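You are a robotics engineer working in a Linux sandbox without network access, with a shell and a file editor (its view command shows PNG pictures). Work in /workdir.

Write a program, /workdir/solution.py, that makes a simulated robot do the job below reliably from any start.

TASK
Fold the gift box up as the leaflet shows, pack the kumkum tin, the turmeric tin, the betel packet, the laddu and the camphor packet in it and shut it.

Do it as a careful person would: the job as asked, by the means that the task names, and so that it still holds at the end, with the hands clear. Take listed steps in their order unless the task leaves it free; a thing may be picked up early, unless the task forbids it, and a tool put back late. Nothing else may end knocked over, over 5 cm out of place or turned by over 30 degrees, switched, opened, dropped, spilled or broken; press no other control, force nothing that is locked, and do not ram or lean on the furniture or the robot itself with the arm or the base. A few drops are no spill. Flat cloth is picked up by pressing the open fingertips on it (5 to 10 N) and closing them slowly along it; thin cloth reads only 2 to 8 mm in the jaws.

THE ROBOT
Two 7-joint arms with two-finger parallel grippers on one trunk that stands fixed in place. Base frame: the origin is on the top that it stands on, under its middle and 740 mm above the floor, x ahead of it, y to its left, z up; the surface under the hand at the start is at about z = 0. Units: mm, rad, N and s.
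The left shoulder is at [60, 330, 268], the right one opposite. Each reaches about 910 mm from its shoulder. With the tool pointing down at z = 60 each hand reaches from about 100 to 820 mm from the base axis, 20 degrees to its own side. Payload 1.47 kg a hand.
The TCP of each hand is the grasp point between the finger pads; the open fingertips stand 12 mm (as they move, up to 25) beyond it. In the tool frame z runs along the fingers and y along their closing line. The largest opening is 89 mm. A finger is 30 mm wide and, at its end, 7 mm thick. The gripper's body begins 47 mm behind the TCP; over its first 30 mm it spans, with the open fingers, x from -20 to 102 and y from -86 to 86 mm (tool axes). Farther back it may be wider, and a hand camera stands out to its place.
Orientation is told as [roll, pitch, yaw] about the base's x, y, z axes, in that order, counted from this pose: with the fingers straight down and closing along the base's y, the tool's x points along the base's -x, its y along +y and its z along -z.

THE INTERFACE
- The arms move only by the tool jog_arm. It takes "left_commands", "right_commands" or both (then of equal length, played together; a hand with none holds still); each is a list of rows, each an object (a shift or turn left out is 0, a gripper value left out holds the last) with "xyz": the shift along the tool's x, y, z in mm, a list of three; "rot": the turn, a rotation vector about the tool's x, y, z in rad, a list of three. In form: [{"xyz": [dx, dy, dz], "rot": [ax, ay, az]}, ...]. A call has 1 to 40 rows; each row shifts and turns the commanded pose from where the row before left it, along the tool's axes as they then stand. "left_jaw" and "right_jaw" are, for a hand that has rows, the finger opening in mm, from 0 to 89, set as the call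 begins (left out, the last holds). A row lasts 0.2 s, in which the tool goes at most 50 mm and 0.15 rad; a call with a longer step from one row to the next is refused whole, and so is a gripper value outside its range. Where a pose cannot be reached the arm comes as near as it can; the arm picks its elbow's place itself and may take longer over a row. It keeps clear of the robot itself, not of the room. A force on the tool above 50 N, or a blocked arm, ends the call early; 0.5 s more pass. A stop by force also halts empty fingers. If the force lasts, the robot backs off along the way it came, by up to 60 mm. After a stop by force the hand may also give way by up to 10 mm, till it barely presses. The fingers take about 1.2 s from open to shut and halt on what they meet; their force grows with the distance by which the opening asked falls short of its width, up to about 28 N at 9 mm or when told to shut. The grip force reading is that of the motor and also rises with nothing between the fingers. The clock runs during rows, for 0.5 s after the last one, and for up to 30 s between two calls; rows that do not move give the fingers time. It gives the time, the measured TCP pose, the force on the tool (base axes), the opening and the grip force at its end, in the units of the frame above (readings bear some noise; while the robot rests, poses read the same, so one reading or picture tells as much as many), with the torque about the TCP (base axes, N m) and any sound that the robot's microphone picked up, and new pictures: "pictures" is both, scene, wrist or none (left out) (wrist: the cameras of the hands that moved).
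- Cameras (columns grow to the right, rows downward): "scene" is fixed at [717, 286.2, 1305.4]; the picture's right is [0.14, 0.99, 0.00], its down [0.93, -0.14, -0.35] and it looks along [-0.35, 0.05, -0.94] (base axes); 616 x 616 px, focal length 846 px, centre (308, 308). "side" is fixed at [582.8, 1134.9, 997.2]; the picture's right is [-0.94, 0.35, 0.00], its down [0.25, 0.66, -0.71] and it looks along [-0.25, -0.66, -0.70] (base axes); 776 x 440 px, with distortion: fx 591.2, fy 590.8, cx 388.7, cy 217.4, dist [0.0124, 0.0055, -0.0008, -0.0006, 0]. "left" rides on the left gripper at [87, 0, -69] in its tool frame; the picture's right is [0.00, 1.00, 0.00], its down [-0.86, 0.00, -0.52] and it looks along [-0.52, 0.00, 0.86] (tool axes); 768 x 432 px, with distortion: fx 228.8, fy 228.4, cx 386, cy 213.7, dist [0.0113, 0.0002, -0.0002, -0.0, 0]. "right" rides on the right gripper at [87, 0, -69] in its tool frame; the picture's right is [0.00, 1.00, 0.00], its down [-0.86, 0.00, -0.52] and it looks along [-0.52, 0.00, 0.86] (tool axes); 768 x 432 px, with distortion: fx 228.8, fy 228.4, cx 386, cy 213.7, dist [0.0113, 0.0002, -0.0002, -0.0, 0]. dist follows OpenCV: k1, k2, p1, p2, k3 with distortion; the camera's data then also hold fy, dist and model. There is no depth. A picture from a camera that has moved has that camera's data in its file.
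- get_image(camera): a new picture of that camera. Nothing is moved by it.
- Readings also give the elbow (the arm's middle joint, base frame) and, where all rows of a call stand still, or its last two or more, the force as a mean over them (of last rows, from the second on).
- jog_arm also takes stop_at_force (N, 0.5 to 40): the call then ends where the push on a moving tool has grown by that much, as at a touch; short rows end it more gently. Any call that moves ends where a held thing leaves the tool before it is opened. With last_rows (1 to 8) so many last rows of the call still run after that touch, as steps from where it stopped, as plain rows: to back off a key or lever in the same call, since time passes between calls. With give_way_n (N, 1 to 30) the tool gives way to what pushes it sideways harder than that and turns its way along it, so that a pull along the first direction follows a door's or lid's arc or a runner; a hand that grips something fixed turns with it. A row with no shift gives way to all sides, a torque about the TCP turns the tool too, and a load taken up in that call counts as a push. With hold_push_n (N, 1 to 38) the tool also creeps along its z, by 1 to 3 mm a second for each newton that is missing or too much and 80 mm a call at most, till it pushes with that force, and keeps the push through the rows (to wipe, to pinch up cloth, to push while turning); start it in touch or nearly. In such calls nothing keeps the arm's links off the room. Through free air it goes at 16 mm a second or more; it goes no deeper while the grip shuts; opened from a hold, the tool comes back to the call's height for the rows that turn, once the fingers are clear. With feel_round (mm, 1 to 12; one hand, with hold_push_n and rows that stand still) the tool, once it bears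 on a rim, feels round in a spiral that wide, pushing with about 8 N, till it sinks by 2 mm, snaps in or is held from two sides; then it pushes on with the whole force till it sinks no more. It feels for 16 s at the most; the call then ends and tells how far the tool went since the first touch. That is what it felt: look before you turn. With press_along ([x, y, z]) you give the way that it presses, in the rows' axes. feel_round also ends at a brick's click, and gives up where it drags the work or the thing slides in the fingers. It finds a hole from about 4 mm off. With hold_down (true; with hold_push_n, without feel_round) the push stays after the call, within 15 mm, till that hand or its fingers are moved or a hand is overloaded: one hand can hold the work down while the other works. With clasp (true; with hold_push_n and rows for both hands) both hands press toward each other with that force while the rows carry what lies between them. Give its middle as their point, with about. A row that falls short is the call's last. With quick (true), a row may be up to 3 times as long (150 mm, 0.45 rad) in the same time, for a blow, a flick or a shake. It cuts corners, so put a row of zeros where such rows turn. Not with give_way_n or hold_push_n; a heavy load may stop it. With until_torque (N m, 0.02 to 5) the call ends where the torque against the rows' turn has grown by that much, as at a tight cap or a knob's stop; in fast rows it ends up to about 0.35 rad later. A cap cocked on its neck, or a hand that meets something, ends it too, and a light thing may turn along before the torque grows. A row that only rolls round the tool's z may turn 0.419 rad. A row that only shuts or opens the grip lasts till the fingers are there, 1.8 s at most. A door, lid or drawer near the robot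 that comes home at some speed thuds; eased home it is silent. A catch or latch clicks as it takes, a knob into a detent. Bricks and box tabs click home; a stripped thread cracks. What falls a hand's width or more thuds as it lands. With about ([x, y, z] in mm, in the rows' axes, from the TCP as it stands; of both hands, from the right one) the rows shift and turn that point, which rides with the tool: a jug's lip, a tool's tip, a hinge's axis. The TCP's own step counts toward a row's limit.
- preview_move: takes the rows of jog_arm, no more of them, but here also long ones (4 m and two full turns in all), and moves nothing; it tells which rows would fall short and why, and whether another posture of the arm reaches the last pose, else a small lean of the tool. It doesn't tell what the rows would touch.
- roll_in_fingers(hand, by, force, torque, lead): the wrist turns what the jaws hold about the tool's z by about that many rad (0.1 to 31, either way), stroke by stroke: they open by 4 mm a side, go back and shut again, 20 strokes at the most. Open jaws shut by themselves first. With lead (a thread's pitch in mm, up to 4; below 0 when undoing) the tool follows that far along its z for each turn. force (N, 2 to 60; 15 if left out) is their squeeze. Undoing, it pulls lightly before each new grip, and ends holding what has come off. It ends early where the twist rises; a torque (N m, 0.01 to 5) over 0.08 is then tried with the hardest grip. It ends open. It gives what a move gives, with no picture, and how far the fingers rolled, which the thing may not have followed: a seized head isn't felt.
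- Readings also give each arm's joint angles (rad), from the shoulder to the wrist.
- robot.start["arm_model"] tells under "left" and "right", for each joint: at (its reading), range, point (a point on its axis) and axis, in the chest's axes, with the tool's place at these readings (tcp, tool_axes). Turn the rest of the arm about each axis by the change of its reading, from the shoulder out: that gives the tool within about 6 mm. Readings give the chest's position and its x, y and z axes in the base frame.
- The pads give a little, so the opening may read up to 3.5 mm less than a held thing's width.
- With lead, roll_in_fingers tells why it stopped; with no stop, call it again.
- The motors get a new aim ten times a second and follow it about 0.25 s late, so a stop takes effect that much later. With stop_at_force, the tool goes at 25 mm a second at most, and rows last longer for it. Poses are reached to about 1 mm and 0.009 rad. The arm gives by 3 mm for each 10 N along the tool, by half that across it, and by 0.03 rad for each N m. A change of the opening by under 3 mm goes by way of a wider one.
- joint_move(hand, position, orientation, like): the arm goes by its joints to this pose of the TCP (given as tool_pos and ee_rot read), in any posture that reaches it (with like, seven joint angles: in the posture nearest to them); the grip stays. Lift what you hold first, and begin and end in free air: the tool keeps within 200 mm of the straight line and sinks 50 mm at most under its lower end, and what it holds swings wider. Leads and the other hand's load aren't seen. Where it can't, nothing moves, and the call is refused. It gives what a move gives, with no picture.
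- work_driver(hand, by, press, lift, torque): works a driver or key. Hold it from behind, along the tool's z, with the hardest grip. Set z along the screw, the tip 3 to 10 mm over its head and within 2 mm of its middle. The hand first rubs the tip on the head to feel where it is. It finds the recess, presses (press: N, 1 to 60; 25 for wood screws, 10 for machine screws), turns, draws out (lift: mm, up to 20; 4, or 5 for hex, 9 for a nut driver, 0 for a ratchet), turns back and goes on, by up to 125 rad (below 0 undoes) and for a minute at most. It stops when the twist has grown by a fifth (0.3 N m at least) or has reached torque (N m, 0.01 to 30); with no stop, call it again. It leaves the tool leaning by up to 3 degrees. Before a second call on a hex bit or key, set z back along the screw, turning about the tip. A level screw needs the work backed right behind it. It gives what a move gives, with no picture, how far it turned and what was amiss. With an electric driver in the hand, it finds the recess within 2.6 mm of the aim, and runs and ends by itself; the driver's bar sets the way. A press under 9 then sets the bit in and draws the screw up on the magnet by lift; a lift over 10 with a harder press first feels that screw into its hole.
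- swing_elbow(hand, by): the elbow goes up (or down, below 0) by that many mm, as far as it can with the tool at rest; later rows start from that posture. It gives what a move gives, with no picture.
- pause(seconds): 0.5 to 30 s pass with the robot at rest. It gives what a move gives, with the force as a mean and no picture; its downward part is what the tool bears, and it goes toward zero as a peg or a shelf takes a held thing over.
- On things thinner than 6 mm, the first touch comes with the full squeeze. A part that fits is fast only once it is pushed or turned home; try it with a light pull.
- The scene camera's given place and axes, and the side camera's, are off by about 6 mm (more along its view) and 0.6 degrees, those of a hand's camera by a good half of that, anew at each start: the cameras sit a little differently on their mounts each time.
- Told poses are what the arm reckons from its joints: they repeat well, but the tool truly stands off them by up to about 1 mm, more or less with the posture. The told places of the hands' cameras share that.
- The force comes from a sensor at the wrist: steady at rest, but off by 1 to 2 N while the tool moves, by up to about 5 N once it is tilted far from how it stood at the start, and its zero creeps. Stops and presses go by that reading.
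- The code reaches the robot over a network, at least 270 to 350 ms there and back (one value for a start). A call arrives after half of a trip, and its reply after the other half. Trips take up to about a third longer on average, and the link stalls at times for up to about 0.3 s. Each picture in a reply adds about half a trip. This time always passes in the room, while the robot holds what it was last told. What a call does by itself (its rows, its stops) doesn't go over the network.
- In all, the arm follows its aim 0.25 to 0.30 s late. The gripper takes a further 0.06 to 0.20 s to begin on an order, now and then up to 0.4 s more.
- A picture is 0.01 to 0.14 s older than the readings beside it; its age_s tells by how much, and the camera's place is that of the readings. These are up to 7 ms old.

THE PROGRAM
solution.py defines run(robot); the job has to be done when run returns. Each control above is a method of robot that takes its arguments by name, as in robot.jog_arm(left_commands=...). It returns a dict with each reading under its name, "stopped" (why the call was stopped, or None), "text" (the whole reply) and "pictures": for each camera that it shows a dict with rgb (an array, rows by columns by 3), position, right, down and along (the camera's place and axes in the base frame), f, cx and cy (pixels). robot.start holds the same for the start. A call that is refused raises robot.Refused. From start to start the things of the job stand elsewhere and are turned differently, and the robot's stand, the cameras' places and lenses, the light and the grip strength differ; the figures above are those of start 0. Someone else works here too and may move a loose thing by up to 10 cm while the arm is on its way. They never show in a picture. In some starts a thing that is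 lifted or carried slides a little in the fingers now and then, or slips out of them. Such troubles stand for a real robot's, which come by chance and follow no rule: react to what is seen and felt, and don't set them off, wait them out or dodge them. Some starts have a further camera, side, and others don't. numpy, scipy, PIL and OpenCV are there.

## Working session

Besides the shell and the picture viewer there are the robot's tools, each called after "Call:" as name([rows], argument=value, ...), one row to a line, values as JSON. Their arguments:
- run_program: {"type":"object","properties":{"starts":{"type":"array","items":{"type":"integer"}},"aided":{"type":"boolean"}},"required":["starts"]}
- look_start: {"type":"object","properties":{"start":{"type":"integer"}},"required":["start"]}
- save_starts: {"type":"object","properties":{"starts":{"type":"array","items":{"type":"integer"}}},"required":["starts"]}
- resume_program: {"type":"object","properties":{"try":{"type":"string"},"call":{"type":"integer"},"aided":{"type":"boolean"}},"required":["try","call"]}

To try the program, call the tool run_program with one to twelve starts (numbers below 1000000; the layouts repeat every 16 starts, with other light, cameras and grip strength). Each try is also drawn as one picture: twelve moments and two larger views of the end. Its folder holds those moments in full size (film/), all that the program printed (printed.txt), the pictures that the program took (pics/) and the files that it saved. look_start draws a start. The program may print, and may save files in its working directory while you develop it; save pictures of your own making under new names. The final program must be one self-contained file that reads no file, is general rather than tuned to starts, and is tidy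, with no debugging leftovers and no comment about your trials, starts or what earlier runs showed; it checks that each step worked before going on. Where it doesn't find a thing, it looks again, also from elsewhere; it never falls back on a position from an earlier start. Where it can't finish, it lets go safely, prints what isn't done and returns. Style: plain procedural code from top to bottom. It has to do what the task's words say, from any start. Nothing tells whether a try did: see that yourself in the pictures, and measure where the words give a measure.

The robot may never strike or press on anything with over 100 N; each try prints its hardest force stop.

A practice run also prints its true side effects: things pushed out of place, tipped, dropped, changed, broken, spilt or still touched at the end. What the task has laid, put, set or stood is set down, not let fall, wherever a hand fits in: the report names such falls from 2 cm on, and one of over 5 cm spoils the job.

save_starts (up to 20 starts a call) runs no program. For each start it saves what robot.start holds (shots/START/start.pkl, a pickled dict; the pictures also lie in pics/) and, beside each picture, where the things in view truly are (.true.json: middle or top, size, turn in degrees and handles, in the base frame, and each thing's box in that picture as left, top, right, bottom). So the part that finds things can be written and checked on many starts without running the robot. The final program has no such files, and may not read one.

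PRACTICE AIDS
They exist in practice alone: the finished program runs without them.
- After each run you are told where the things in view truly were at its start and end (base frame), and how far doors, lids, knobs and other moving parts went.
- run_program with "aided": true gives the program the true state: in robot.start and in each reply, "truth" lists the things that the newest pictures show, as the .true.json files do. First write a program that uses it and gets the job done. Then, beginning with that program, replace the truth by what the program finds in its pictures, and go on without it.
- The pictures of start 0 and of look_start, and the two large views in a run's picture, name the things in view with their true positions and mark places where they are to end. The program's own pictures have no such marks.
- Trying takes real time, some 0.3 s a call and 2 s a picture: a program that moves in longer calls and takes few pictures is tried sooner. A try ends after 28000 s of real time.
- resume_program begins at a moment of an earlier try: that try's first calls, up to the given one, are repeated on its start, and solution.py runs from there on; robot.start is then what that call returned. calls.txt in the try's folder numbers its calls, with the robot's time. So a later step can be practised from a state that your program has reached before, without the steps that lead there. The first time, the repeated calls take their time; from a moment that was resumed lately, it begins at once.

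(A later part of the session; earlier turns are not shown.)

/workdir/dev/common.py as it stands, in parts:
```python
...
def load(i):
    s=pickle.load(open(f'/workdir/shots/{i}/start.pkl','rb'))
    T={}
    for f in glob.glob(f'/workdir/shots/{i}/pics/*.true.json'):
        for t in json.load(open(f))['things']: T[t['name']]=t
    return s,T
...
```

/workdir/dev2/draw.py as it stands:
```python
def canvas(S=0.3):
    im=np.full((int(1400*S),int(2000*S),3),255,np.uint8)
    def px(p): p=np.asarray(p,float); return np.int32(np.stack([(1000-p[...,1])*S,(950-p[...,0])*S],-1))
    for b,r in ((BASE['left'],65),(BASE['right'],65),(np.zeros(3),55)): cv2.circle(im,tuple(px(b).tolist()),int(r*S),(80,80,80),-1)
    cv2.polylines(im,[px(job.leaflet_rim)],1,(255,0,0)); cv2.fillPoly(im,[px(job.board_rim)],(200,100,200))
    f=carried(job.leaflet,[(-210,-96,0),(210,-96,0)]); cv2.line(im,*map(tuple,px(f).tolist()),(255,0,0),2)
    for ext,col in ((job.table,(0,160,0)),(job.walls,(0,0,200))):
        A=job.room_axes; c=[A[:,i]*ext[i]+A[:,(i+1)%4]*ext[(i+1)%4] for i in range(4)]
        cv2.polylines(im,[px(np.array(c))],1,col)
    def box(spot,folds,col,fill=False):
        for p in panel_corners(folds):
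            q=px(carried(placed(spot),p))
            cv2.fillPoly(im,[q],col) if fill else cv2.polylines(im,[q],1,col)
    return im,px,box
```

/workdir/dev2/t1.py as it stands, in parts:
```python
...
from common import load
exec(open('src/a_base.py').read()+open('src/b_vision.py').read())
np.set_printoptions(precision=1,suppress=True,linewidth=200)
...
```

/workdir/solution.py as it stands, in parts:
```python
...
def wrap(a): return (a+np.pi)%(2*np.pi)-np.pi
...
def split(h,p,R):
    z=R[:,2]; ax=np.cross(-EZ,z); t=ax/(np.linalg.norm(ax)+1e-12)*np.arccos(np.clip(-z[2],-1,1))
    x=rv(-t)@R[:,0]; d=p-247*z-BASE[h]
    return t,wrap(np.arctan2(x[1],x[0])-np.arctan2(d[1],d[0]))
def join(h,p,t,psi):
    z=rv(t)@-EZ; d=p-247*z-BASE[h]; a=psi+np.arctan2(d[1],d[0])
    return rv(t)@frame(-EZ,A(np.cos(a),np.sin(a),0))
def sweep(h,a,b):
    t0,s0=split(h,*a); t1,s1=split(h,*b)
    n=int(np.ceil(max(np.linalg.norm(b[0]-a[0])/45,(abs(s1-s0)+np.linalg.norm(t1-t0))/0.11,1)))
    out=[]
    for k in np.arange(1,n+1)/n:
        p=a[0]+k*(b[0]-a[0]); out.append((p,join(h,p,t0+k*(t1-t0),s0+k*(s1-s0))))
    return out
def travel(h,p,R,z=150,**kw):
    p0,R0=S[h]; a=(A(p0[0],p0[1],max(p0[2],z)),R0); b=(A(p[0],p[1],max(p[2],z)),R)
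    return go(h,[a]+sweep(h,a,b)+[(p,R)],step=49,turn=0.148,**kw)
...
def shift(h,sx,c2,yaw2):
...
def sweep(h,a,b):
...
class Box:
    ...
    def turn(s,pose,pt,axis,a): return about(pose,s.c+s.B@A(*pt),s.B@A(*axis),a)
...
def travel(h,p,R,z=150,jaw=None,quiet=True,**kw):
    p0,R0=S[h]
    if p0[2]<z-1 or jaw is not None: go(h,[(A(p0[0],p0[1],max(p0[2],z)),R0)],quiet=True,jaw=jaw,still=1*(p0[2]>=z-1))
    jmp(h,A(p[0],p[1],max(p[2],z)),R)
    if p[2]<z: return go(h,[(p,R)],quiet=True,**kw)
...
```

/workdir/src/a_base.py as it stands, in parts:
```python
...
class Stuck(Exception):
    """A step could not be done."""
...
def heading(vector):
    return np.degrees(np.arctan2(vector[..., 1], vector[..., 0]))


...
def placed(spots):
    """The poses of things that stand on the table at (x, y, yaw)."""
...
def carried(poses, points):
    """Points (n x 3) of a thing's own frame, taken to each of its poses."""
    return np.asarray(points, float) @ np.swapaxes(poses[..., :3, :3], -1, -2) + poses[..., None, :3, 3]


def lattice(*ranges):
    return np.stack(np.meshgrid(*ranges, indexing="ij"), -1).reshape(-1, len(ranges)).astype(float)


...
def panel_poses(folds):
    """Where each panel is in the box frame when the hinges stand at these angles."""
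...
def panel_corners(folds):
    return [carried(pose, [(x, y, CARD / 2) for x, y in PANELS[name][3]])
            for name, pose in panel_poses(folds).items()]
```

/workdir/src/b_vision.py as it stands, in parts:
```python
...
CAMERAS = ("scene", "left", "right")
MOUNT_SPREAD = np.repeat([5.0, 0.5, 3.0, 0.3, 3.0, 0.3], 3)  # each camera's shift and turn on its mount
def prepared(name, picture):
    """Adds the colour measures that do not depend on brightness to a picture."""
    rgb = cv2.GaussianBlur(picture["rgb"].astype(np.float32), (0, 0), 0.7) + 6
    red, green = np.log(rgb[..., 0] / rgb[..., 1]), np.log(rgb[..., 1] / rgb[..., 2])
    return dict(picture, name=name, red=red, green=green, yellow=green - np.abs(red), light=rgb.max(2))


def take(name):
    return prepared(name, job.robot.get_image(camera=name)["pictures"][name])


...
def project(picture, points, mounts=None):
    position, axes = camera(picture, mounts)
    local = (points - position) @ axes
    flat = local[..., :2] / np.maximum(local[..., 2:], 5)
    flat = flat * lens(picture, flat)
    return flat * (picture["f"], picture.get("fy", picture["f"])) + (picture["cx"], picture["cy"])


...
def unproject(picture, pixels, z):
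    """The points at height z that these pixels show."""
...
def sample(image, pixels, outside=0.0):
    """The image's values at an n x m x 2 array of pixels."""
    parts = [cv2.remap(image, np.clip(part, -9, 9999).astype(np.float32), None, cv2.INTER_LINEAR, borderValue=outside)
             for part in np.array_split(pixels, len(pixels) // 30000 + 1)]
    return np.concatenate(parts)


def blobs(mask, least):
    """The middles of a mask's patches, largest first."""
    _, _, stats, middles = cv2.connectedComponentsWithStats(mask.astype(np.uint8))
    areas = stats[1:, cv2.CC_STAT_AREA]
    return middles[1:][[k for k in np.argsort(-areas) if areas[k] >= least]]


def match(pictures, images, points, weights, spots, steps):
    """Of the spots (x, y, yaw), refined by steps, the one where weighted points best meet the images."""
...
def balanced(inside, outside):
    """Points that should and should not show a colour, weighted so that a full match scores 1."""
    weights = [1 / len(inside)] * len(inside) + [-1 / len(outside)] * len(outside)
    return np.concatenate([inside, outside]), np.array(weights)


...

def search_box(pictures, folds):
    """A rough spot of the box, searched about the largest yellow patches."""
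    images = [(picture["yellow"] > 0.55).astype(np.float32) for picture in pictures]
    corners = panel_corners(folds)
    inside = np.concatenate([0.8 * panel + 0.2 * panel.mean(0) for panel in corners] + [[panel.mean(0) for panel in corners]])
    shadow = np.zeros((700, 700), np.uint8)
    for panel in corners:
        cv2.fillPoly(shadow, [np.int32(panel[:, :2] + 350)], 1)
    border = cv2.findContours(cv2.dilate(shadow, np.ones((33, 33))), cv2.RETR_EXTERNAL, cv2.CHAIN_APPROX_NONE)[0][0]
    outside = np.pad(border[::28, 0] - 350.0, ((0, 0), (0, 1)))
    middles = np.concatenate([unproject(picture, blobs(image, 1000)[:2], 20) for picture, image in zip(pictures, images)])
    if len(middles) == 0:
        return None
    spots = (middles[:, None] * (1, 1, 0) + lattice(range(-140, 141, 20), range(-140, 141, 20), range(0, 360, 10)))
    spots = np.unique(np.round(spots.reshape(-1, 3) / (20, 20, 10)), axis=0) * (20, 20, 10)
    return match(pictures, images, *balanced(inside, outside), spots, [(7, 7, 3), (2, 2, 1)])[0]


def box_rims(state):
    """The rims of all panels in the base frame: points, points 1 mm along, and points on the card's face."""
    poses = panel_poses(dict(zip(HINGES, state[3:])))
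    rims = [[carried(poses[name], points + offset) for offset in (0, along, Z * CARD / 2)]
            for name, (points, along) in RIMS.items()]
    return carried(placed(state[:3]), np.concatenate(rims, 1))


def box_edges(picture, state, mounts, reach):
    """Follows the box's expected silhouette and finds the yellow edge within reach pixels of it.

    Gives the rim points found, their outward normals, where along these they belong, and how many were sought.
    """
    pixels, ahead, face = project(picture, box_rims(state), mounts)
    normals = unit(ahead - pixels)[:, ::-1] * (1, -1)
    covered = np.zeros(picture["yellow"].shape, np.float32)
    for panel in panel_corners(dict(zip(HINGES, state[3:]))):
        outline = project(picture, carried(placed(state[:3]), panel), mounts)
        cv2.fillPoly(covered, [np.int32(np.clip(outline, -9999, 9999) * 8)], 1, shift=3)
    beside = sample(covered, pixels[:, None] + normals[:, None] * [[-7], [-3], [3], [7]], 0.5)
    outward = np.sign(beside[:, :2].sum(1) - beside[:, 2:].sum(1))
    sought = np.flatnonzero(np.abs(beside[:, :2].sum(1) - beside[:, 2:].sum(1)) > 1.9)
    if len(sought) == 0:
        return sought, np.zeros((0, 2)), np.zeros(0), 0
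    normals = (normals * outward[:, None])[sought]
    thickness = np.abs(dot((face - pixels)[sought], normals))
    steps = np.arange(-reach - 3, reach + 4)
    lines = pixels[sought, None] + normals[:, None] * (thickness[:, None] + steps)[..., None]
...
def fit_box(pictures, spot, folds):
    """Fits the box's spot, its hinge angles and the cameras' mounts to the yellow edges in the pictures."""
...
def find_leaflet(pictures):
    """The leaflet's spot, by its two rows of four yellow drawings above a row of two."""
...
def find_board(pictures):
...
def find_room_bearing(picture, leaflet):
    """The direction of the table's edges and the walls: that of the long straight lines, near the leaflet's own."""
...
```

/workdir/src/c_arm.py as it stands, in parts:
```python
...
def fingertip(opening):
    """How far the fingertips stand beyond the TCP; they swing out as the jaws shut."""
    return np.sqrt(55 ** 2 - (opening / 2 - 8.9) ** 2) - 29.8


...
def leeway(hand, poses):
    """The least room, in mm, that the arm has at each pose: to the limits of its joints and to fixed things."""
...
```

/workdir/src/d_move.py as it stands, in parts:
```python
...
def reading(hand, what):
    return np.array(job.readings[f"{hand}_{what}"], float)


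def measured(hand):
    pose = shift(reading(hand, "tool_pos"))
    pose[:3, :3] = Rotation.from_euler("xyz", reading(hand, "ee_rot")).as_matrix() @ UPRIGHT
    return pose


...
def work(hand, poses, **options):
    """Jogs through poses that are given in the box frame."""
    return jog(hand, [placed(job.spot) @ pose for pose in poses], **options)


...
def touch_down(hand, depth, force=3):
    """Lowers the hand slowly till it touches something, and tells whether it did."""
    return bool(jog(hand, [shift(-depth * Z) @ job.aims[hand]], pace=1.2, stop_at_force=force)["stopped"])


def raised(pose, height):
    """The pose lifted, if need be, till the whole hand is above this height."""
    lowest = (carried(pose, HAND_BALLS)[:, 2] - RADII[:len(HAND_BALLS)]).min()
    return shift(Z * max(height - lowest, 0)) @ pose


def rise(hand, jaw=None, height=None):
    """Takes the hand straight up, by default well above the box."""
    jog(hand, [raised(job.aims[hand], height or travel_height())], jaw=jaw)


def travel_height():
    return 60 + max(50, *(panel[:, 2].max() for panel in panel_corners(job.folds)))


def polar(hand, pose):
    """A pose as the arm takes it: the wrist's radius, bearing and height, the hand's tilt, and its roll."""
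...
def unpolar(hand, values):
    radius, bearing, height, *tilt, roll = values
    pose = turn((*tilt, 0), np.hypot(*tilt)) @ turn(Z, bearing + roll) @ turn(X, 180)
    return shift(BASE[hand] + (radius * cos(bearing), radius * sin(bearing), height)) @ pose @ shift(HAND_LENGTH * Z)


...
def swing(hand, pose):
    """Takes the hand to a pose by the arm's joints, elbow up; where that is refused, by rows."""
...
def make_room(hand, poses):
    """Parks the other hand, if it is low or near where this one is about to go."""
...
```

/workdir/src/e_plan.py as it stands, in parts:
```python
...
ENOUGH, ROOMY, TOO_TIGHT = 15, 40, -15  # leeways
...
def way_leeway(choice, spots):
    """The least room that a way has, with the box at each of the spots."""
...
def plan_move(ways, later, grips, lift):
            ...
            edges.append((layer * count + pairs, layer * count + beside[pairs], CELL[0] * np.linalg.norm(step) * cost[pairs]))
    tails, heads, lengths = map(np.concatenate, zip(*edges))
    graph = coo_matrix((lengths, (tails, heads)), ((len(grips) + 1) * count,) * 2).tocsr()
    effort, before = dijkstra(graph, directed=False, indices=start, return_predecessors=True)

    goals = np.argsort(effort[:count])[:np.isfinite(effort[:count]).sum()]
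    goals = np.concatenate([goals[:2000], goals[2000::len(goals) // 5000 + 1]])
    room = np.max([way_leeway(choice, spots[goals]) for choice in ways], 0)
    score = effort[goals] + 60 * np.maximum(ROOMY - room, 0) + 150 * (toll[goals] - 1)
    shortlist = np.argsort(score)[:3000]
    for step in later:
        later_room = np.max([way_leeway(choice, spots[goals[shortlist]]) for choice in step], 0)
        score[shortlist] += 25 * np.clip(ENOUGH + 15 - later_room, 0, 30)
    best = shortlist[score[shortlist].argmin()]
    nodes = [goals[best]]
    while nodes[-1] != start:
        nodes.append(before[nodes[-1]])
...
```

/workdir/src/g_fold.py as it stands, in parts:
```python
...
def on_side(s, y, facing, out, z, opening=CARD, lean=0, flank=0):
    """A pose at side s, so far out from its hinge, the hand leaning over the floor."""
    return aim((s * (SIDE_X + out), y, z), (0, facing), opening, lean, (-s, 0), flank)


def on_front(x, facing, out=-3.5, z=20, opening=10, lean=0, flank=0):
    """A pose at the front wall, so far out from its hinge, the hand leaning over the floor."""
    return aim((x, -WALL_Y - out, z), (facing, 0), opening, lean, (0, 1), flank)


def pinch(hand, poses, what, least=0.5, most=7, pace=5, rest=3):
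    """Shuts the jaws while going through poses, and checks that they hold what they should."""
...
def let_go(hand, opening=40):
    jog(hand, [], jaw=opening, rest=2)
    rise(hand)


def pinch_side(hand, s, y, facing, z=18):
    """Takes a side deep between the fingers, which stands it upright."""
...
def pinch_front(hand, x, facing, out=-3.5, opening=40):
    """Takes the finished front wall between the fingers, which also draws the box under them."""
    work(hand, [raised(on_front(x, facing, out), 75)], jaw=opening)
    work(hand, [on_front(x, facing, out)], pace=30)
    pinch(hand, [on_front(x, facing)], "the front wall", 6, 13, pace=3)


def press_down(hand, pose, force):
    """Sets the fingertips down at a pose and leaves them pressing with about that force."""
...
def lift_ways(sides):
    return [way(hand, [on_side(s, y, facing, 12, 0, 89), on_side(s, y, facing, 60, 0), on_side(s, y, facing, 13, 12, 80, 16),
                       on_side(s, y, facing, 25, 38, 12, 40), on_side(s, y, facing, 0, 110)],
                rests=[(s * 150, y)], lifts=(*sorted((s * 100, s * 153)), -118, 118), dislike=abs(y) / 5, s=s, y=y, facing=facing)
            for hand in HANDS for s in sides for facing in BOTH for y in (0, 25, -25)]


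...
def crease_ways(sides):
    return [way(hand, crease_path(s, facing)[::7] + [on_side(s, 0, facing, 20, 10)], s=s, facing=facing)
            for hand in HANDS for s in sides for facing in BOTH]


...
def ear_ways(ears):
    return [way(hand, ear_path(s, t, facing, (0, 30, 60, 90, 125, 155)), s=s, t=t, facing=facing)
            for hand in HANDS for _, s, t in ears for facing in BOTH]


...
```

```bash
cd /workdir; cat > src/h_walls.py <<'E'
# ---------------------------------------------------------------- the front wall

FRONT_REACH = 109  # from the front hinge to the free edge of the inner wall


def tip_forward_path(s):
    return [turn(X, angle, (0, -WALL_Y, 0)) @ on_side(s, -38, 1, 0, 14) for angle in np.linspace(0, 50, 8)]


def tip_forward_ways():
    return [way(hand, tip_forward_path(s)[::7], rests=[(-60, -140), (60, -140)], lifts=(-140, 140, -171, END_Y), s=s)
            for hand in HANDS for s in BOTH]


def tip_forward(choice):
    """Tips the box over its front hinge, so that the front panels are left standing off the table."""
    hand, path = choice.hand, tip_forward_path(choice.s)
    pinch_side(hand, choice.s, -38, 1, z=14)
    work(hand, path[1:], rest=10, holding=True)
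    work(hand, path[-2::-1])
    let_go(hand)
    look(hand, doubt={"front": range(0, 41, 4)})
    if job.folds["front"] < 16:
        raise Stuck("the front wall lies flat again")


def front_ways():
    ways = []
    for s in BOTH:
        x = 60 * s
        roller = [on_front(x, s, 125, 22, 0), on_front(x, s, 7, 100, 0), on_front(x, s, -24, 20, 0, 12), on_front(x, s, -19, 25, 44, -35)]
        for prop, dislike in ((aim((-35 * s, 35, CARD), (0, 1), 44), 0), (aim((-55 * s, 22, CARD), (-s, 0), 44), 8)):
            ways += [way(hand, roller, [prop] * 4, lifts=(-100, 100, -171, 0), dislike=dislike, s=s, prop=prop) for hand in HANDS]
    return ways


def roll_front(hand, s):
    """With one closed hand, raises the front wall and rolls its top and the inner wall over into the box."""
    def corner(out, z, lean=0, flank=7):
        return on_front(60 * s, s, out, z, 0, lean, flank)

    def at_edge(angle):
        below = 24 - 12 * (angle - 24) / 66
        return corner(FRONT_REACH * cos(angle) + 1.5 * sin(angle), 1.5 + FRONT_REACH * sin(angle) - below)

    def over_top(angle):
        return corner(-7 * (angle - 90) / 90 + 39 * cos(angle) + 1.5 * sin(angle), 52.5 + 42.5 * sin(angle) - 1.5 * cos(angle))

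    start = np.clip(job.folds["front"], 19, 30)
    work(hand, [raised(corner(FRONT_REACH + 12, 0), 75)], jaw=0)
    work(hand, [corner(FRONT_REACH + 12, at_edge(start)[2, 3] - fingertip(0)), at_edge(start)], pace=20)
    work(hand, [at_edge(angle) for angle in range(30, 91, 5)] + [over_top(angle) for angle in range(100, 171, 10)])
    tuck = ((-27, 54, 0), (-24, 46, 0), (-22, 36, 3), (-20, 27, 6), (-17, 21, 9), (-12, 22, 12))
    work(hand, [corner(out, z, lean, -7) for out, z, lean in tuck], pace=6)
    work(hand, [corner(-35, 30), corner(-40, 125)], pace=20)


def squeeze_front(hand, s):
    """Gathers the sprung front wall and inner wall between the fingers and presses them together."""
    def outer_pad(out, z, opening, lean=0):
        return on_front(60 * s, s, out, z, opening, lean, -opening / 2)

    work(hand, [raised(outer_pad(44, 0, 80), 125)], jaw=80)
    work(hand, [outer_pad(44, 29, 80)])
    work(hand, [outer_pad(51 * cos(angle) + 1.5, 29 + 51 * (sin(angle) - sin(51)), 80) for angle in np.linspace(51, 90, 7)], pace=8)
    work(hand, [outer_pad(1.5, 40, 80, lean) for lean in (-8, -16, -24, -32, -35)])
    work(hand, [outer_pad(1.5, 40, 60, -35), outer_pad(1.5, 41, 44, -35)], jaw=44, pace=8, rest=2)
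    upright = ((1.5, 42, -27), (1.5, 42, -20), (3, 38, -17), (4, 34, -14), (7, 31, -9), (11, 29, -4), (17, 25, 0))
    work(hand, [outer_pad(out, z, 44, lean) for out, z, lean in upright], pace=4, rest=1)
    work(hand, [outer_pad(5, 22, 26)], jaw=26, pace=3, rest=1)
    work(hand, [outer_pad(3, 9, 26)], pace=4, rest=1)
    work(hand, [outer_pad(1.5, 8, 12)], jaw=0, pace=4, rest=30)
    if reading(hand, "grip_width") > 11:
        jog(hand, [], rest=30)
    if not 6 < reading(hand, "grip_width") < 12:
        raise Stuck("the inner wall does not lie against the front wall")
    work(hand, [outer_pad(8, 8, 26)], jaw=26, rest=3)


def click_front(hand, s):
    """Presses the wall top down till the tabs are home in their slots, and tells whether they clicked."""
    work(hand, [on_front(0, s, -6, 75, 0)], jaw=0, rest=3)
    work(hand, [on_front(0, s, -6, 62, 0)])
    touch_down(hand, 14)
    clicked = False
    for _ in range(8):
        clicked |= "click" in jog(hand, [shift(-3 * Z) @ job.aims[hand]], rest=1)["text"]
        if reading(hand, "contact_force")[2] > 24:
            break
    rise(hand)
    return clicked


def fold_front(choice):
    """One hand pins the floor down while the other folds the double front wall."""
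    hand, prop, s = choice.hand, OTHER[choice.hand], choice.s
    travel(hand, placed(job.spot) @ choice.keys[hand][0])
    travel(prop, placed(job.spot) @ choice.prop, jaw=44)
    press_down(prop, choice.prop, 28)
    look(hand)
    roll_front(hand, s)
    squeeze_front(hand, s)
    job.folds.update(front=90, top=90, inner=90)
    job.folds.update({("ear", side, -1): 90 for side in BOTH})
    rise(hand)
    rise(prop)
    make_room(hand, [placed(job.spot) @ on_front(0, s)])
    if not click_front(hand, s):
        raise Stuck("the tabs did not click")
    look(hand)


# ---------------------------------------------------------------- the back wall, the lid's wings and its flap

LID_REACH, FLAP_REACH = FLAP_Y - WALL_Y, END_Y - WALL_Y  # from the back hinge to the flap's hinge and to its edge


def tip_back_path(s):
    return [turn(-X, angle, (0, WALL_Y, 0)) @ on_front(50 * s, s) for angle in np.linspace(0, 55, 8)]


def tip_back_ways():
    return [way(hand, tip_back_path(s)[::7], rests=[(-60, 200), (60, 200)], lifts=(-140, 140, -WALL_Y, END_Y), s=s)
            for hand in HANDS for s in BOTH]


def tip_back(choice):
    """Tips the tray over its back hinge, so that the lid is left standing off the table."""
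    hand, path = choice.hand, tip_back_path(choice.s)
    pinch_front(hand, 50 * choice.s, choice.s)
    work(hand, path[1:], rest=5, holding=True)
    work(hand, path[-2::-1])
    let_go(hand)
    look(hand, doubt={"back": range(0, 31, 3)})
    if job.folds["back"] < 9:
        raise Stuck("the back wall lies flat again")


def on_flap(s, depth=55):
    """The grip on the upright lid, so deep below the flap's edge."""
    return aim((58 * s, WALL_Y, FLAP_REACH + 1.5 - depth), (s, 0), CARD)


def on_wing(s, sideways, out, ahead, z=122):
    """A closed hand beside wing s of the upright lid, its camera to the side or to the front."""
    point = (s * (WING_X + out), WALL_Y - ahead, z)
    return aim(point, (s, 0), 0, 34.4, (0, -1)) if sideways else aim(point, (0, -1), 0, 19, (0.28 * s, -0.17))


def wing_path(s, sideways, angles):
    across, along = (15, 6) if sideways else (7, 15)
    radii = np.interp(angles, (0, 60, 90, 125), (31, 33, 26, 33))
    return [on_wing(s, sideways, radius * cos(angle) + 1.5 * sin(angle) + across,
                    radius * sin(angle) - 1.5 * cos(angle) + along * np.interp(angle, (70, 110), (-1, 1)))
            for angle, radius in zip(angles, radii)]


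def flap_path(s, moves):
    """The flap, held near its hinge, as the lid is laid back to each angle and the hand leans forward."""
    hinge = np.array([0, WALL_Y, LID_REACH + 1.5])
    return [shift(LID_REACH * np.array([0, cos(angle), sin(angle) - 1])) @ turn(X, lean, hinge) @ on_flap(s, 33) for angle, lean in moves]


def lid_ways():
    ways = []
    for s in BOTH:
        tray, lifter = on_front(-50 * s, -s), [aim((58 * s, y, z), (s, 0)) for y, z in ((280, 25), (240, 100), (10, 190))]
        for first, second in lattice((0, 1), (0, 1)):
            pairs = [(tray, pose) for pose in lifter] + [(pose, on_flap(s)) for pose in wing_path(-s, first, (0, 170))]
            pairs += [(on_flap(-s, -50), on_flap(s))] + [(on_flap(-s), pose) for pose in wing_path(s, second, (0, 170))]
            pairs += [(flap_path(-s, [(22, 48)])[0], on_front(50 * s, s))]
            ways += [way(hand, *zip(*pairs), lifts=(-140, 140, 0, END_Y), s=s, sideways=(first, second)) for hand in HANDS]
    return ways


def raise_lid(hand, s):
    """Catches the flap's edge with one finger, swings the back wall and lid upright, and takes hold of the lid."""
    def at_edge(angle, below, gap=0):
        return aim((58 * s, WALL_Y + FLAP_REACH * cos(angle) + gap - 25, 1.5 + FLAP_REACH * sin(angle) - below), (s, 0), 50)

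    start = np.clip(job.folds["back"], 12, 45)
    travel(hand, placed(job.spot) @ at_edge(start, 30, 12), jaw=50)
    work(hand, [at_edge(start, 30, 12)], pace=30)
    work(hand, [at_edge(angle, np.interp(angle, (start, 60), (30, 20)), -1) for angle in np.linspace(start, 98, 16)], rest=3)
    job.folds.update(back=90)
    work(hand, [at_edge(90, 22), at_edge(90, 52)])
    pinch(hand, [on_flap(s)], "the lid")


def fold_wing(hand, s, sideways):
    """Sweeps a wing of the upright lid round to the front and well past square."""
    behind = shift((2 * s, 26 if sideways else 16, 0)) @ wing_path(s, sideways, [0])[0]
    travel(hand, placed(job.spot) @ behind, jaw=0)
    work(hand, [behind])
    work(hand, wing_path(s, sideways, [*np.linspace(0, 90, 7), *np.linspace(100, 170, 6)]), rest=16)
    work(hand, [*wing_path(s, sideways, [120]), on_wing(s, sideways, 35, 45), on_wing(s, sideways, 40, 70, 250)])
    job.folds["wing", s] = 97


def fold_lid(choice):
    """Raises the back wall and, with one hand always holding the lid, folds its wings and flap in."""
    first, second, s = choice.hand, OTHER[choice.hand], choice.s
    pinch_front(first, -50 * s, -s)
    raise_lid(second, s)
    jog(first, [], jaw=36, rest=2)
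    fold_wing(first, -s, choice.sideways[0])
    travel(first, placed(job.spot) @ on_flap(-s), jaw=36)
    work(first, [on_flap(-s)])
    pinch(first, [], "the lid")
    let_go(second, 30)
    fold_wing(second, s, choice.sideways[1])
    travel(second, placed(job.spot) @ on_front(50 * s, s, 8), jaw=50)
    pinch_front(second, 50 * s, s, 8, 50)
    jog(first, [], jaw=14, rest=2)
    work(first, [on_flap(-s, 33)])
    pinch(first, [], "the flap")
    work(first, flap_path(-s, [*np.linspace((90, 0), (25, 15), 8), *np.linspace((25, 15), (22, 48), 5)]), rest=7, holding=True)
    work(first, flap_path(-s, np.linspace((22, 48), (45, 15), 6)))
    jog(first, [], jaw=30, rest=2)
    jog(first, [job.aims[first] @ shift(-60 * Z)])
    job.folds.update(back=37, lid=8, flap=58)
    rise(first)
    let_go(second, 36)
    look(first, second, doubt={"back": range(20, 71, 5), "flap": (0, 30, 58, 80), **{("wing", side): (0, 45, 97) for side in BOTH}})
    if min(job.folds["wing", side] for side in BOTH) < 75 or job.folds["flap"] < 35:
        raise Stuck("the lid's wings and flap did not stay in")


E
cat > src/j_shut.py <<'E'
# ---------------------------------------------------------------- shutting the lid

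def from_behind(y, z, lean=20):
    """A closed hand whose front edge is at (y, z), leaning back."""
    return aim((0, y, z), (0, 1), 0, lean, (0, 1), -15)


def from_ahead(y, z, lean=0):
    """A closed hand whose back edge is at (y, z), leaning forward."""
    return aim((0, y, z), (0, -1), 0, lean, (0, -1), -15)


def behind_lid(angle, gap=0):
    return from_behind(WALL_Y + LID_REACH * cos(angle) + 2 + gap - 22 * sin(20), 1.5 + LID_REACH * sin(angle) - 22 * cos(20))


def over_lid(angle, reach=52):
    """On the lid, so far from its hinge, when it is open by this angle."""
    return from_behind(WALL_Y - reach * cos(angle) + 1.5 * sin(angle), 52.5 + reach * sin(angle) + 1.5 * cos(angle), min(20, angle - 8))


def shut_ways():
    backstop = from_ahead(-66, 40, 22)
    return [way(hand, [behind_lid(42, 20), behind_lid(70), over_lid(82), over_lid(27), over_lid(15)],
                [backstop] * 4 + [from_ahead(-50, 58)], lifts=(-100, 100, 0, FLAP_Y)) for hand in HANDS]


def shut_lid(choice):
    """One hand brings the lid over and down; the other keeps the tray from sliding, then tucks the flap in."""
    hand, helper = choice.hand, OTHER[choice.hand]
    hinge = carried(panel_poses(job.folds)["lid"], [(0, FLAP_Y, CARD / 2)])[0]
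    start = np.clip(np.degrees(np.arctan2(hinge[2], hinge[1] - WALL_Y)) - 2, 25, 65)
    travel(hand, placed(job.spot) @ behind_lid(start, 20), jaw=0)
    work(hand, [behind_lid(start, 20)])
    travel(helper, placed(job.spot) @ from_ahead(-74, 40, 22), jaw=0)
    work(helper, [from_ahead(-74, 40, 22), from_ahead(-66, 40, 22)], pace=30)
    work(hand, [behind_lid(angle) for angle in np.linspace(start, 70, 6)])
    work(hand, [from_behind(WALL_Y + reach * cos(angle) + 1.5, 1.5 + reach * sin(angle)) for angle, reach in np.linspace((72, 146), (92, 110), 6)])
    work(hand, [over_lid(angle, reach) for angle, reach in np.linspace((82, 57), (62, 54), 4)])
    work(hand, [over_lid(angle) for angle in np.linspace(58, 27, 10)])
    work(helper, [from_ahead(-88, 48, 15), from_ahead(-92, 80)])
    work(helper, [from_ahead(-39 - 42 * cos(angle) - 1.5 * sin(angle), 98 - 42 * sin(angle)) for angle in (29, 36, 43, 50, 58, 66, 72, 77)], pace=4)
    work(hand, [over_lid(angle) for angle in (25, 21, 18, 15)], rest=1)
    work(helper, [from_ahead(-75, 62), from_ahead(-90, 140)])
    work(hand, [over_lid(angle) for angle in (10, 5, 0, -4)], pace=3, rest=5)
    job.folds.update(back=90, lid=90, flap=90)
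    rise(hand)
    look(helper, doubt={"lid": range(30, 91, 5)})
    if job.folds["lid"] < 80:
        raise Stuck("the lid did not stay shut")


E
cat > src/f_look.py <<'E'
# ---------------------------------------------------------------- keeping track of things

SURE, UNSURE = 0.6, 0.4  # shares of the box's expected edges that were found


def locate(pictures, doubt):
    """The best fit of the box: near where it was, or else anywhere. Hinges in doubt may stand at any listed angle."""
    def fitted(spot):
        folds = dict(job.folds)
        for name, angles in doubt.items():
            folds[name] = max(angles, key=lambda angle: cover(pictures, spot, {**folds, name: angle}))
        return fit_box(pictures, spot, folds)

    fits = []
    if job.spot is not None:
        fits.append(fitted(job.spot))
        if fits[0].share < SURE:
            fits.append(fitted(search_box(pictures, job.folds, job.spot)))
    if not any(fit.share >= SURE for fit in fits) and (spot := search_box(pictures, job.folds)) is not None:
        corners = np.concatenate(panel_corners(job.folds))
        ends = Y * (corners[:, 1].min() + corners[:, 1].max())
        fits += [fitted(spot), fitted(np.append(carried(placed(spot), [ends])[0, :2], spot[2] + 180))]
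    return max(fits, key=lambda fit: fit.hits, default=None)


def look(*hands, doubt={}, pictures=()):
    """Looks at the box from above and from these hands, and notes its spot and its folds."""
    fit = locate([*pictures, *(take(name) for name in ("scene", *hands))], doubt)
    if fit is None or fit.share < UNSURE:
        raise Stuck("the box cannot be made out")
    job.spot, job.folds = fit.spot, fit.folds
    if pictures and fit.share >= SURE:
        job.mounts, job.mount_weight = fit.mounts, fit.mount_weight
    return fit


def try_camera(hand):
    """Learns how a hand's camera sits on its mount, by looking at the box with the hand rolled both ways."""
    home, pictures = job.aims[hand], [take(hand)]
    values = polar(hand, home)
    for side in BOTH:
        for roll in (90, 70, 50, 30):
            pose = turn(Z, side * roll, home[:3, 3]) @ home
            if abs(values[5] + side * roll) < 165 and leeway(hand, sweep(hand, home, pose)).min() > ENOUGH:
                swing(hand, pose)
                pictures.append(take(hand))
                break
    swing(hand, home)
    if look(pictures=pictures).share >= SURE:
        job.untried_cameras.remove(hand)


def survey():
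    """Finds the leaflet, the board and the blank, looking about with both hands till all three are clear."""
    pictures = [prepared(name, job.robot.start["pictures"][name]) for name in CAMERAS]
    for hand in HANDS:
        rise(hand, height=PARKING_HEIGHT - 10)
    for bearing, roll in ((5, 0), (25, 110), (25, -110), (-15, 0)):
        for hand in HANDS:
            swing(hand, unpolar(hand, (300, SIGN[hand] * bearing, PARKING_HEIGHT + HAND_LENGTH, 0, 0, SIGN[hand] * roll)))
        pictures += [take(name) for name in CAMERAS]
        (leaflet, leaflet_score), (board, board_score), fit = find_leaflet(pictures), find_board(pictures), locate(pictures, {})
        if leaflet_score > 1.2 and board_score > 1.2 and fit and fit.share > UNSURE:
            break
    if leaflet is None or board is None or fit is None:
        raise Stuck("the leaflet, the board or the box cannot be found")
    job.spot = fit.spot
    map_room(leaflet, find_room_bearing(pictures[0], leaflet), board, job.spot)


E
cat > src/z_run.py <<'E'
# ---------------------------------------------------------------- the job

def recover():
    """After a step has failed: frees and lifts the hands."""
    for hand in HANDS:
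        job.aims[hand] = measured(hand)
        try:
            if job.aims[hand][2, 3] < travel_height():
                let_go(hand, max(reading(hand, "grip_width"), 30) if reading(hand, "grip_width") > 0.3 else 0)
        except (Stuck, job.robot.Refused):
            continue


def do(step, ways, later=(), tries=3):
    """Does a step in one of its ways, and tries again if it fails."""
    for left in range(tries, 0, -1):
        try:
            return step(prepare(ways, later))
        except Stuck as trouble:
            if left == 1:
                raise
            print(f"Trying again, as {trouble}.")
            recover()


def fold_box():
    for _ in range(6):
        flat = [s for s in BOTH if job.folds["side", s] < 15]
        low = [s for s in BOTH if 15 <= job.folds["side", s] < 72]
        if low:
            do(crease_side, crease_ways(low), [lift_ways([s]) for s in flat] + [front_ways()])
        elif flat:
            do(lift_side, lift_ways(flat), [crease_ways([s]) for s in flat] + [front_ways()] * (len(flat) == 1))
    ears = [name for name in HINGES if name[0] == "ear"]
    for _ in range(6):
        if out := [ear for ear in ears if job.folds[ear] < 60]:
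            do(fold_ear, ear_ways(out), [ear_ways([ear]) for ear in out] + [front_ways()])
    do(tip_forward, tip_forward_ways(), [front_ways()])
    do(fold_front, front_ways(), tries=1)
    do(tip_back, tip_back_ways(), [lid_ways()])
    do(fold_lid, lid_ways(), [shut_ways()], tries=1)


def run(robot):
    job.robot, job.readings = robot, dict(robot.start)
    job.aims = {hand: measured(hand) for hand in HANDS}
    job.mounts, job.mount_weight, job.untried_cameras = np.zeros(len(MOUNT_SPREAD)), np.diag(MOUNT_SPREAD ** -2.0), set(HANDS)
    job.spot, job.folds = None, dict.fromkeys(HINGES, 0.0)
    try:
        survey()
        fold_box()
        do(shut_lid, shut_ways(), tries=1)
    except Stuck as trouble:
        print(f"Not done: {trouble}.")
        recover()
E
python3 - <<'E'
s=open('src/b_vision.py').read()
old=s[s.index('def search_box('):s.index('def box_rims(')]
new='''def outlines(picture, spot, folds, mounts=None):
    """The mask of where the box would be in a picture."""
    mask = np.zeros(picture["yellow"].shape, np.float32)
    for panel in panel_corners(folds):
        outline = project(picture, carried(placed(spot), panel), mounts)
        cv2.fillPoly(mask, [np.int32(np.clip(outline, -9999, 9999) * 8)], 1, shift=3)
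    return mask


def cover(pictures, spot, folds):
    """How well the box, so placed and folded, covers what is yellow and leaves the rest free."""
    return sum((outlines(picture, spot, folds) * np.where(picture["yellow"] > 0.55, 1, -0.6 * (picture["light"] > 40))).sum()
               for picture in pictures)


def search_box(pictures, folds, near=None):
    """A rough spot of the box, searched near a spot or else about the largest yellow patches."""
    images = [(picture["yellow"] > 0.55).astype(np.float32) for picture in pictures]
    corners = panel_corners(folds)
    inside = np.concatenate([0.8 * panel + 0.2 * panel.mean(0) for panel in corners] + [[panel.mean(0) for panel in corners]])
    shadow = np.zeros((700, 700), np.uint8)
    for panel in corners:
        cv2.fillPoly(shadow, [np.int32(panel[:, :2] + 350)], 1)
    border = cv2.findContours(cv2.dilate(shadow, np.ones((33, 33))), cv2.RETR_EXTERNAL, cv2.CHAIN_APPROX_NONE)[0][0]
    outside = np.pad(border[::28, 0] - 350.0, ((0, 0), (0, 1)))
    if near is None:
        middles = np.concatenate([unproject(picture, blobs(image, 1000)[:2], 20) for picture, image in zip(pictures, images)])
        spots = middles[:, None] * (1, 1, 0) + lattice(range(-140, 141, 20), range(-140, 141, 20), range(0, 360, 10))
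        spots = np.unique(np.round(spots.reshape(-1, 3) / (20, 20, 10)), axis=0) * (20, 20, 10)
    else:
        spots = near + lattice(range(-120, 121, 15), range(-120, 121, 15), range(-35, 36, 7))
    return match(pictures, images, *balanced(inside, outside), spots, [(7, 7, 3), (2, 2, 1)])[0] if len(spots) else None


'''
s=s.replace(old,new)
old=s[s.index('    covered = np.zeros(picture'):s.index('    beside = sample(covered')]
s=s.replace(old,'    covered = outlines(picture, state[:3], dict(zip(HINGES, state[3:])), mounts)\n')
open('src/b_vision.py','w').write(s)
E
cat > dev2/hook.py <<'E'


# ======== development hook
import pickle, time, sys, traceback, os
np.set_printoptions(precision=1, suppress=True, linewidth=220)
DEV = SimpleNamespace(n=0, pic=0, truth={}, seen=set(), looks=[], verbose=True, t=0)
TN = {"front": "front wall", "top": "wall top", "inner": "inner wall", "back": "back wall", "lid": "lid", "flap": "lid flap"}
for s_ in BOTH:
    w_ = "right" if s_ > 0 else "left"
    TN["side", s_], TN["wing", s_] = w_ + " side", w_ + " lid wing"
    for t_ in BOTH:
        TN["ear", s_, t_] = w_ + (" back" if t_ > 0 else " front") + " ear"
def short(n): return n[:2] if isinstance(n, str) else n[0][0] + "".join("+" if v > 0 else "-" for v in n[1:])
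def dev_truth(r):
    t = r.get("truth")
    if t:
        for x in (t["things"] if isinstance(t, dict) else t):
            DEV.truth[x["name"]] = x; DEV.seen.add(x["name"])
class Spy:
    def __init__(s, robot): s.r, s.start, s.Refused = robot, robot.start, robot.Refused; dev_truth(robot.start)
    def __getattr__(s, name):
        def call(**k):
            DEV.n += 1
            try: r = getattr(s.r, name)(**k)
            except s.Refused as e:
                print(DEV.n, "REFUSED", name, str(e)[:200]); raise
            dev_truth(r); DEV.t = r.get("time_s", DEV.t)
            if name in ("jog_arm", "joint_move"):
                h = k.get("hand") or ("left" if "left_commands" in k else "right")
                P = shift(r[h + "_tool_pos"]); P[:3, :3] = Rotation.from_euler("xyz", r[h + "_ee_rot"]).as_matrix() @ UPRIGHT
                B = np.linalg.inv(placed(job.spot)) if job.spot is not None else np.eye(4); w = r[h + "_grip_width"]
                extra = [l[:110] for l in r["text"].split("\n") if "heard" in l or "reach" in l or "would" in l]
                fr = [f.name for f in traceback.extract_stack()[:-1] if f.name not in ("jog", "work", "call", "<module>")][-2:]
                print(" ", DEV.n, "%.0fs" % DEV.t, h[0], "/".join(fr), "tip", (B @ P @ [0, 0, fingertip(w), 1])[:3], "F", B[:3, :3] @ r[h + "_contact_force"], "w", w, "g", r[h + "_gripper_force"], (r["stopped"] or "")[:60], *extra)
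            return r
        return call
_look, _locate, _prepare, _move_box, _run, _map_room, _plan_move = look, locate, prepare, move_box, run, map_room, plan_move
def true_state():
    g = DEV.truth.get("gift box")
    if not g: return None, {}
    return np.array([*g["centre"][:2], g["yaw"]]), {n: DEV.truth["gift box " + v]["now"] for n, v in TN.items() if "gift box " + v in DEV.seen}
def locate(pictures, doubt):
    t0 = time.process_time(); fit = _locate(pictures, doubt); ts, tf = true_state()
    DEV.looks.append(dict(pictures=[{k: (cv2.imencode(".png", v)[1] if k == "rgb" else v) for k, v in p.items() if k not in ("red", "green", "yellow", "light")} for p in pictures],
                          doubt=doubt, spot=job.spot, folds=dict(job.folds), mounts=job.mounts, weight=job.mount_weight, truth=(ts, tf), n=DEV.n, things=dict(DEV.truth)))
    if fit is not None:
        err = "" if ts is None else "err %s" % np.append((fit.spot[:2] - ts[:2]) @ placed(ts)[:2, :2], wrap(fit.spot[2] - ts[2]))
        print("LOOK", DEV.n, [p["name"][0] for p in pictures], fit.spot, err, "share %.2f hits %d cpu %.1f" % (fit.share, fit.hits, time.process_time() - t0),
              " ".join("%s=%.0f" % (short(n), v) + ("/%.0f" % tf[n] if n in tf else "") for n, v in fit.folds.items() if abs(v) > 3 or abs(tf.get(n, 0)) > 3))
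    DEV.seen = set()
    return fit
def plan_move(ways, later, grips, lift):
    t0 = time.process_time(); g, route, room = _plan_move(ways, later, grips, lift)
    print("PLAN lift", lift, "room %.0f cpu %.1f" % (room, time.process_time() - t0), g and (g.hand, g.at, getattr(g, "s", 0), getattr(g, "facing", 0), len(route), route[0], route[-1]))
    return g, route, room
def prepare(ways, later=()):
    state = {k: v for k, v in vars(job).items() if k not in ("robot", "readings")}
    pickle.dump(state, open("state_%d.pkl" % DEV.n, "wb")); print("STATE", DEV.n, "%.0fs" % DEV.t, traceback.extract_stack()[-3].line[:60] if traceback.extract_stack()[-3].line else "")
    c = _prepare(ways, later)
    print("WAY", DEV.n, "room %.0f" % way_leeway(c, job.spot[None])[0], {k: v for k, v in vars(c).items() if k not in ("keys", "rests", "lifts", "prop")})
    return c
def map_room(*a):
    print("ROOM", *a); _map_room(*a)
def run(robot):
    try: (main if "main" in globals() else _run)(Spy(robot))
    finally: pickle.dump(DEV.looks, open("looks.pkl", "wb")); print("END", DEV.n, "%.0fs" % DEV.t)
def restore(robot, state):
    vars(job).update(pickle.loads(state)); job.robot = robot
    job.readings = dict(robot.start) if "left_tool_pos" in robot.start else robot.pause(seconds=0.5)
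E
cat > dev2/build.sh <<'E'
#!/bin/bash
# build.sh            -> final; build.sh dev [extra.py [state.pkl]] -> with hook
cd /workdir; cat src/*.py > solution.py
if [ "$1" = dev ]; then cat dev2/hook.py >> solution.py; fi
if [ -n "$3" ]; then python3 -c "import sys;print('STATE =',repr(open(sys.argv[1],'rb').read()))" $3 >> solution.py; fi
if [ -n "$2" ]; then cat $2 >> solution.py; fi
python3 -m py_compile solution.py && wc -l solution.py
E
chmod +x dev2/build.sh; dev2/build.sh dev; python3 -m pyflakes solution.py 2>&1 | head
```

```text
1507 solution.py
python3.13: No module named pyflakes
```

```bash
cd /workdir; wc -l src/* | tail -12; cat > dev2/mock.py <<'E'
import sys,time,pickle,glob
exec(''.join(open(f).read() for f in sorted(glob.glob('src/*.py')))+open('dev2/draw.py').read())
np.set_printoptions(precision=0,suppress=True,linewidth=200)
M=pickle.load(open('dev/layouts.pkl','rb'))
log=[]
def approach(c):
    job.aims[c.hand]=raised(placed(job.spot)@c.keys[c.hand][0],110); return True
def move_box(g,route,lift):
    log.append('%s(%s%s n%d>%s)'%('CARRY' if lift else 'move',g.hand[0],g.at[:2],len(route),np.array([*route[-1][:2],wrap(route[-1][2])]))); job.spot=route[-1]
    if g.at=='side': job.folds['side',g.s]=max(job.folds['side',g.s],50)
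def mk(name,upd):
    def f(c):
        log.append('%s:%s%.0f'%(name,c.hand[0],way_leeway(c,job.spot[None])[0])); job.folds.update(upd(c)); shots.append((job.spot,dict(job.folds),name))
        if name=='ear':
            b=placed(job.spot)@turn(Z,c.s*c.t*7,(c.s*SIDE_X,c.t*61,0)); job.spot=np.array([*b[:2,3],heading(b[:3,0])])
    return f
lift_side=mk('lift',lambda c:{('side',c.s):28}); crease_side=mk('crease',lambda c:{('side',c.s):85}); fold_ear=mk('ear',lambda c:{('ear',c.s,c.t):83})
tip_forward=mk('tipf',lambda c:{'front':24}); fold_front=mk('FRONT',lambda c:dict(front=90,top=90,inner=90)); tip_back=mk('tipb',lambda c:{'back':15})
fold_lid=mk('LID',lambda c:{'back':37,'lid':8,'flap':58,('wing',1):97,('wing',-1):97}); shut_lid=mk('SHUT',lambda c:{})
def recover(): pass
for i in map(int,sys.argv[1:]):
    m=M[i]; map_room(m['leaflet'],m['bearing'],m['board'],m['box']); t=time.time(); log=[]; shots=[]
    job.spot,job.folds=m['box'].copy(),dict.fromkeys(HINGES,0.); job.aims={h:unpolar(h,(300,0,570,0,0,0)) for h in HANDS}
    try: fold_box(); do(shut_lid,shut_ways(),tries=1)
    except Stuck as e: log.append('STUCK %s'%e)
    print(i,'t%.0f'%(time.time()-t),' '.join(log),flush=True)
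E
(python3 dev2/mock.py 0 1 2 3 4 5 6 7 > /tmp/m1.txt 2>&1 & python3 dev2/mock.py 8 9 10 11 12 13 14 15 > /tmp/m2.txt 2>&1; wait); cat /tmp/m1.txt /tmp/m2.txt
```

```text
  148 src/a_base.py
  242 src/b_vision.py
  103 src/c_arm.py
  175 src/d_move.py
  137 src/e_plan.py
   70 src/f_look.py
  228 src/g_fold.py
  228 src/h_walls.py
   52 src/j_shut.py
   55 src/z_run.py
 1438 total
0 t19 move(rfl n3>[ 145.  210. -132.]) lift:r25 move(rsi n8>[130. 150. 176.]) crease:l43 move(lsi n17>[205. 150.  56.]) lift:r55 crease:r23 ear:r73 ear:l46 move(lsi n12>[215.  90. 123.]) ear:l54 move(lsi n14>[200. 150.  34.]) ear:r38 move(lsi n34>[378. 564. -57.]) tipf:l31 CARRY(lsi n31>[228. 204.  70.]) move(rsi n9>[228. 114. 130.]) FRONT:r36 move(rfr n10>[348. 219. 130.]) tipb:l48 LID:l29 move(rsi n19>[258. 114.  -4.]) SHUT:l43
1 t13 lift:l43 crease:l71 lift:l48 crease:l46 ear:l41 ear:l37 move(rsi n16>[233. 124. -37.]) ear:l37 move(rsi n5>[262. 155. -38.]) ear:r28 tipf:r24 FRONT:r28 tipb:l65 move(rfr n6>[249. 120. -22.]) LID:r14 move(rfr n6>[294. 180.   0.]) SHUT:l42
2 t23 move(rfl n6>[162.   1. -82.]) lift:l34 move(lsi n16>[252. -89.   8.]) crease:r45 lift:r20 crease:r35 ear:l81 ear:r45 ear:l28 move(rsi n5>[ 287. -135.   15.]) ear:r43 tipf:r20 move(rsi n10>[ 342. -269.   46.]) FRONT:r31 tipb:r31 LID:r5 move(rfr n7>[ 327. -284.    0.]) SHUT:l44
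3 t44 lift:r88 move(rsi n9>[ 443. -668.  -56.]) crease:r43 lift:r47 crease:r22 ear:r78 ear:r86 ear:r62 ear:r72 move(rsi n3>[ 459. -637.  -56.]) tipf:r43 CARRY(rsi n48>[324. -22. -86.]) FRONT:r47 tipb:r72 move(rfr n7>[234. -22. -93.]) LID:r36 move(rfr n11>[ 264.    8. -168.]) SHUT:r49
4 t29 move(rfl n8>[172. 139. 166.]) lift:l40 crease:l40 move(rsi n22>[ 307. -116. -119.]) lift:l43 crease:l52 ear:r52 ear:l60 ear:l33 move(lsi n5>[ 317. -189. -127.]) ear:l45 tipf:r18 FRONT:l23 tipb:r33 move(rfr n24>[ 357. -205.   54.]) LID:r34 move(rsi n7>[ 357. -250.    8.]) SHUT:l44
5 t37 lift:l31 move(rsi n8>[ 302. -132.   90.]) crease:l42 lift:r42 crease:r42 ear:l42 ear:r46 ear:r67 ear:l44 move(rsi n17>[ 257.  -69. -158.]) tipf:r47 FRONT:l29 move(rfr n3>[ 227.  -69. -158.]) tipb:r40 move(rfr n10>[242.   6. -90.]) LID:r38 move(rfr n6>[ 242.    6. -128.]) SHUT:r40
6 t29 lift:l39 crease:l73 lift:l24 crease:l37 ear:l57 ear:l98 ear:l46 ear:l27 tipf:l42 CARRY(lsi n35>[ 304.  -30. -120.]) FRONT:l42 move(rfr n8>[ 244.   75. -142.]) tipb:l42 move(rfr n5>[ 289.   30. -157.]) LID:r25 SHUT:r28
7 t17 move(rfl n3>[159. -47. -93.]) lift:l27 crease:l24 move(rsi n15>[ 294. -107.  177.]) lift:r38 crease:r52 ear:r62 ear:r54 ear:l18 ear:l23 tipf:l38 move(rsi n6>[ 222.  -78. -160.]) FRONT:l30 tipb:r79 move(lsi n24>[ 327. -153.   57.]) LID:r20 move(rfr n9>[ 297. -153.    5.]) SHUT:l59
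8 t20 move(rfl n3>[ 239.  303. -127.]) lift:l23 crease:l30 move(lsi n20>[344. 213. 113.]) lift:l41 crease:l36 ear:l55 ear:l82 ear:r35 move(rsi n4>[309. 206. 121.]) ear:r39 tipf:l27 move(rsi n4>[318. 193. 113.]) FRONT:l42 tipb:r24 move(rfr n5>[378. 223. 120.]) LID:l35 move(lfr n9>[ 333.  298. -180.]) SHUT:r43
9 t20 lift:l88 crease:l65 lift:l19 crease:l38 ear:l112 ear:l55 ear:l38 move(rsi n6>[325.   2.  62.]) ear:l40 move(rsi n12>[272.  49. -28.]) tipf:l48 FRONT:r30 tipb:l29 move(rfr n9>[242.  19. -88.]) LID:l40 move(rfr n6>[242.   4. -50.]) SHUT:l41
10 t30 lift:r79 move(rsi n3>[ 484. -618.  -52.]) crease:r43 lift:r44 crease:r41 ear:r73 ear:r90 ear:r55 ear:r76 move(rsi n3>[ 500. -587.  -52.]) tipf:r46 CARRY(rsi n51>[260.  58. -52.]) FRONT:r42 move(rfr n6>[245.  13. -90.]) tipb:r52 LID:l34 move(rfr n12>[ 320.   88. -172.]) SHUT:r43
11 t17 lift:l33 move(rsi n6>[186. 106. 157.]) crease:l40 move(rsi n8>[231. 106. 104.]) lift:r31 crease:r39 ear:l42 ear:r42 ear:l29 move(rsi n22>[235. 129. -45.]) ear:l45 tipf:l21 FRONT:r33 move(rfr n11>[277.  55.  37.]) tipb:l36 move(rfr n12>[232.  70. -38.]) LID:r-6 SHUT:l28
12 t22 lift:l37 move(lsi n18>[336. 251. 116.]) crease:l49 lift:l33 crease:l23 ear:l65 ear:l72 ear:l40 move(rsi n5>[356. 209. 125.]) ear:r39 move(rsi n3>[331. 237. 132.]) tipf:l40 FRONT:l23 tipb:r47 move(rfr n2>[346. 222. 132.]) LID:l33 move(rsi n7>[331. 282. 176.]) SHUT:r42
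13 t19 lift:l40 crease:l54 lift:l52 crease:l62 ear:l36 ear:l34 move(rsi n11>[305. 222. 132.]) ear:l43 move(rsi n18>[290. 329.  28.]) ear:l47 move(lsi n7>[273. 382.  12.]) tipf:l42 move(lsi n21>[258. 157. -40.]) FRONT:r28 tipb:l50 move(rfr n6>[243. 127. -18.]) LID:r11 move(rfr n6>[288. 187.  -2.]) SHUT:l48
14 t23 lift:r61 crease:r73 lift:l24 crease:l42 ear:r61 ear:l97 ear:r43 move(rsi n7>[ 321. -150.   81.]) ear:l44 move(rsi n17>[287.  35. -31.]) tipf:l44 FRONT:r31 move(rfr n6>[257. 110. -24.]) tipb:l39 LID:r18 move(rfr n3>[287. 110.  -8.]) SHUT:l41
15 t28 lift:r38 crease:r37 lift:r57 crease:r65 ear:r45 ear:r39 move(rsi n9>[ 323. -160.   67.]) ear:r65 ear:l50 move(rsi n16>[302.  42. -30.]) tipf:l52 FRONT:r30 move(rfr n7>[272. -48. -30.]) tipb:r41 LID:l28 move(rfr n3>[287. -33. -16.]) SHUT:l44
```

```bash
cd /workdir; python3 - <<'E'
s=open('src/e_plan.py').read()
s=s.replace("60 * np.maximum(ROOMY - room, 0) +","60 * np.maximum(ENOUGH + 10 - room, 0) + 15 * np.maximum(ROOMY - room, 0) +")
open('src/e_plan.py','w').write(s)
E
dev2/build.sh dev
```

```text
1507 solution.py
```

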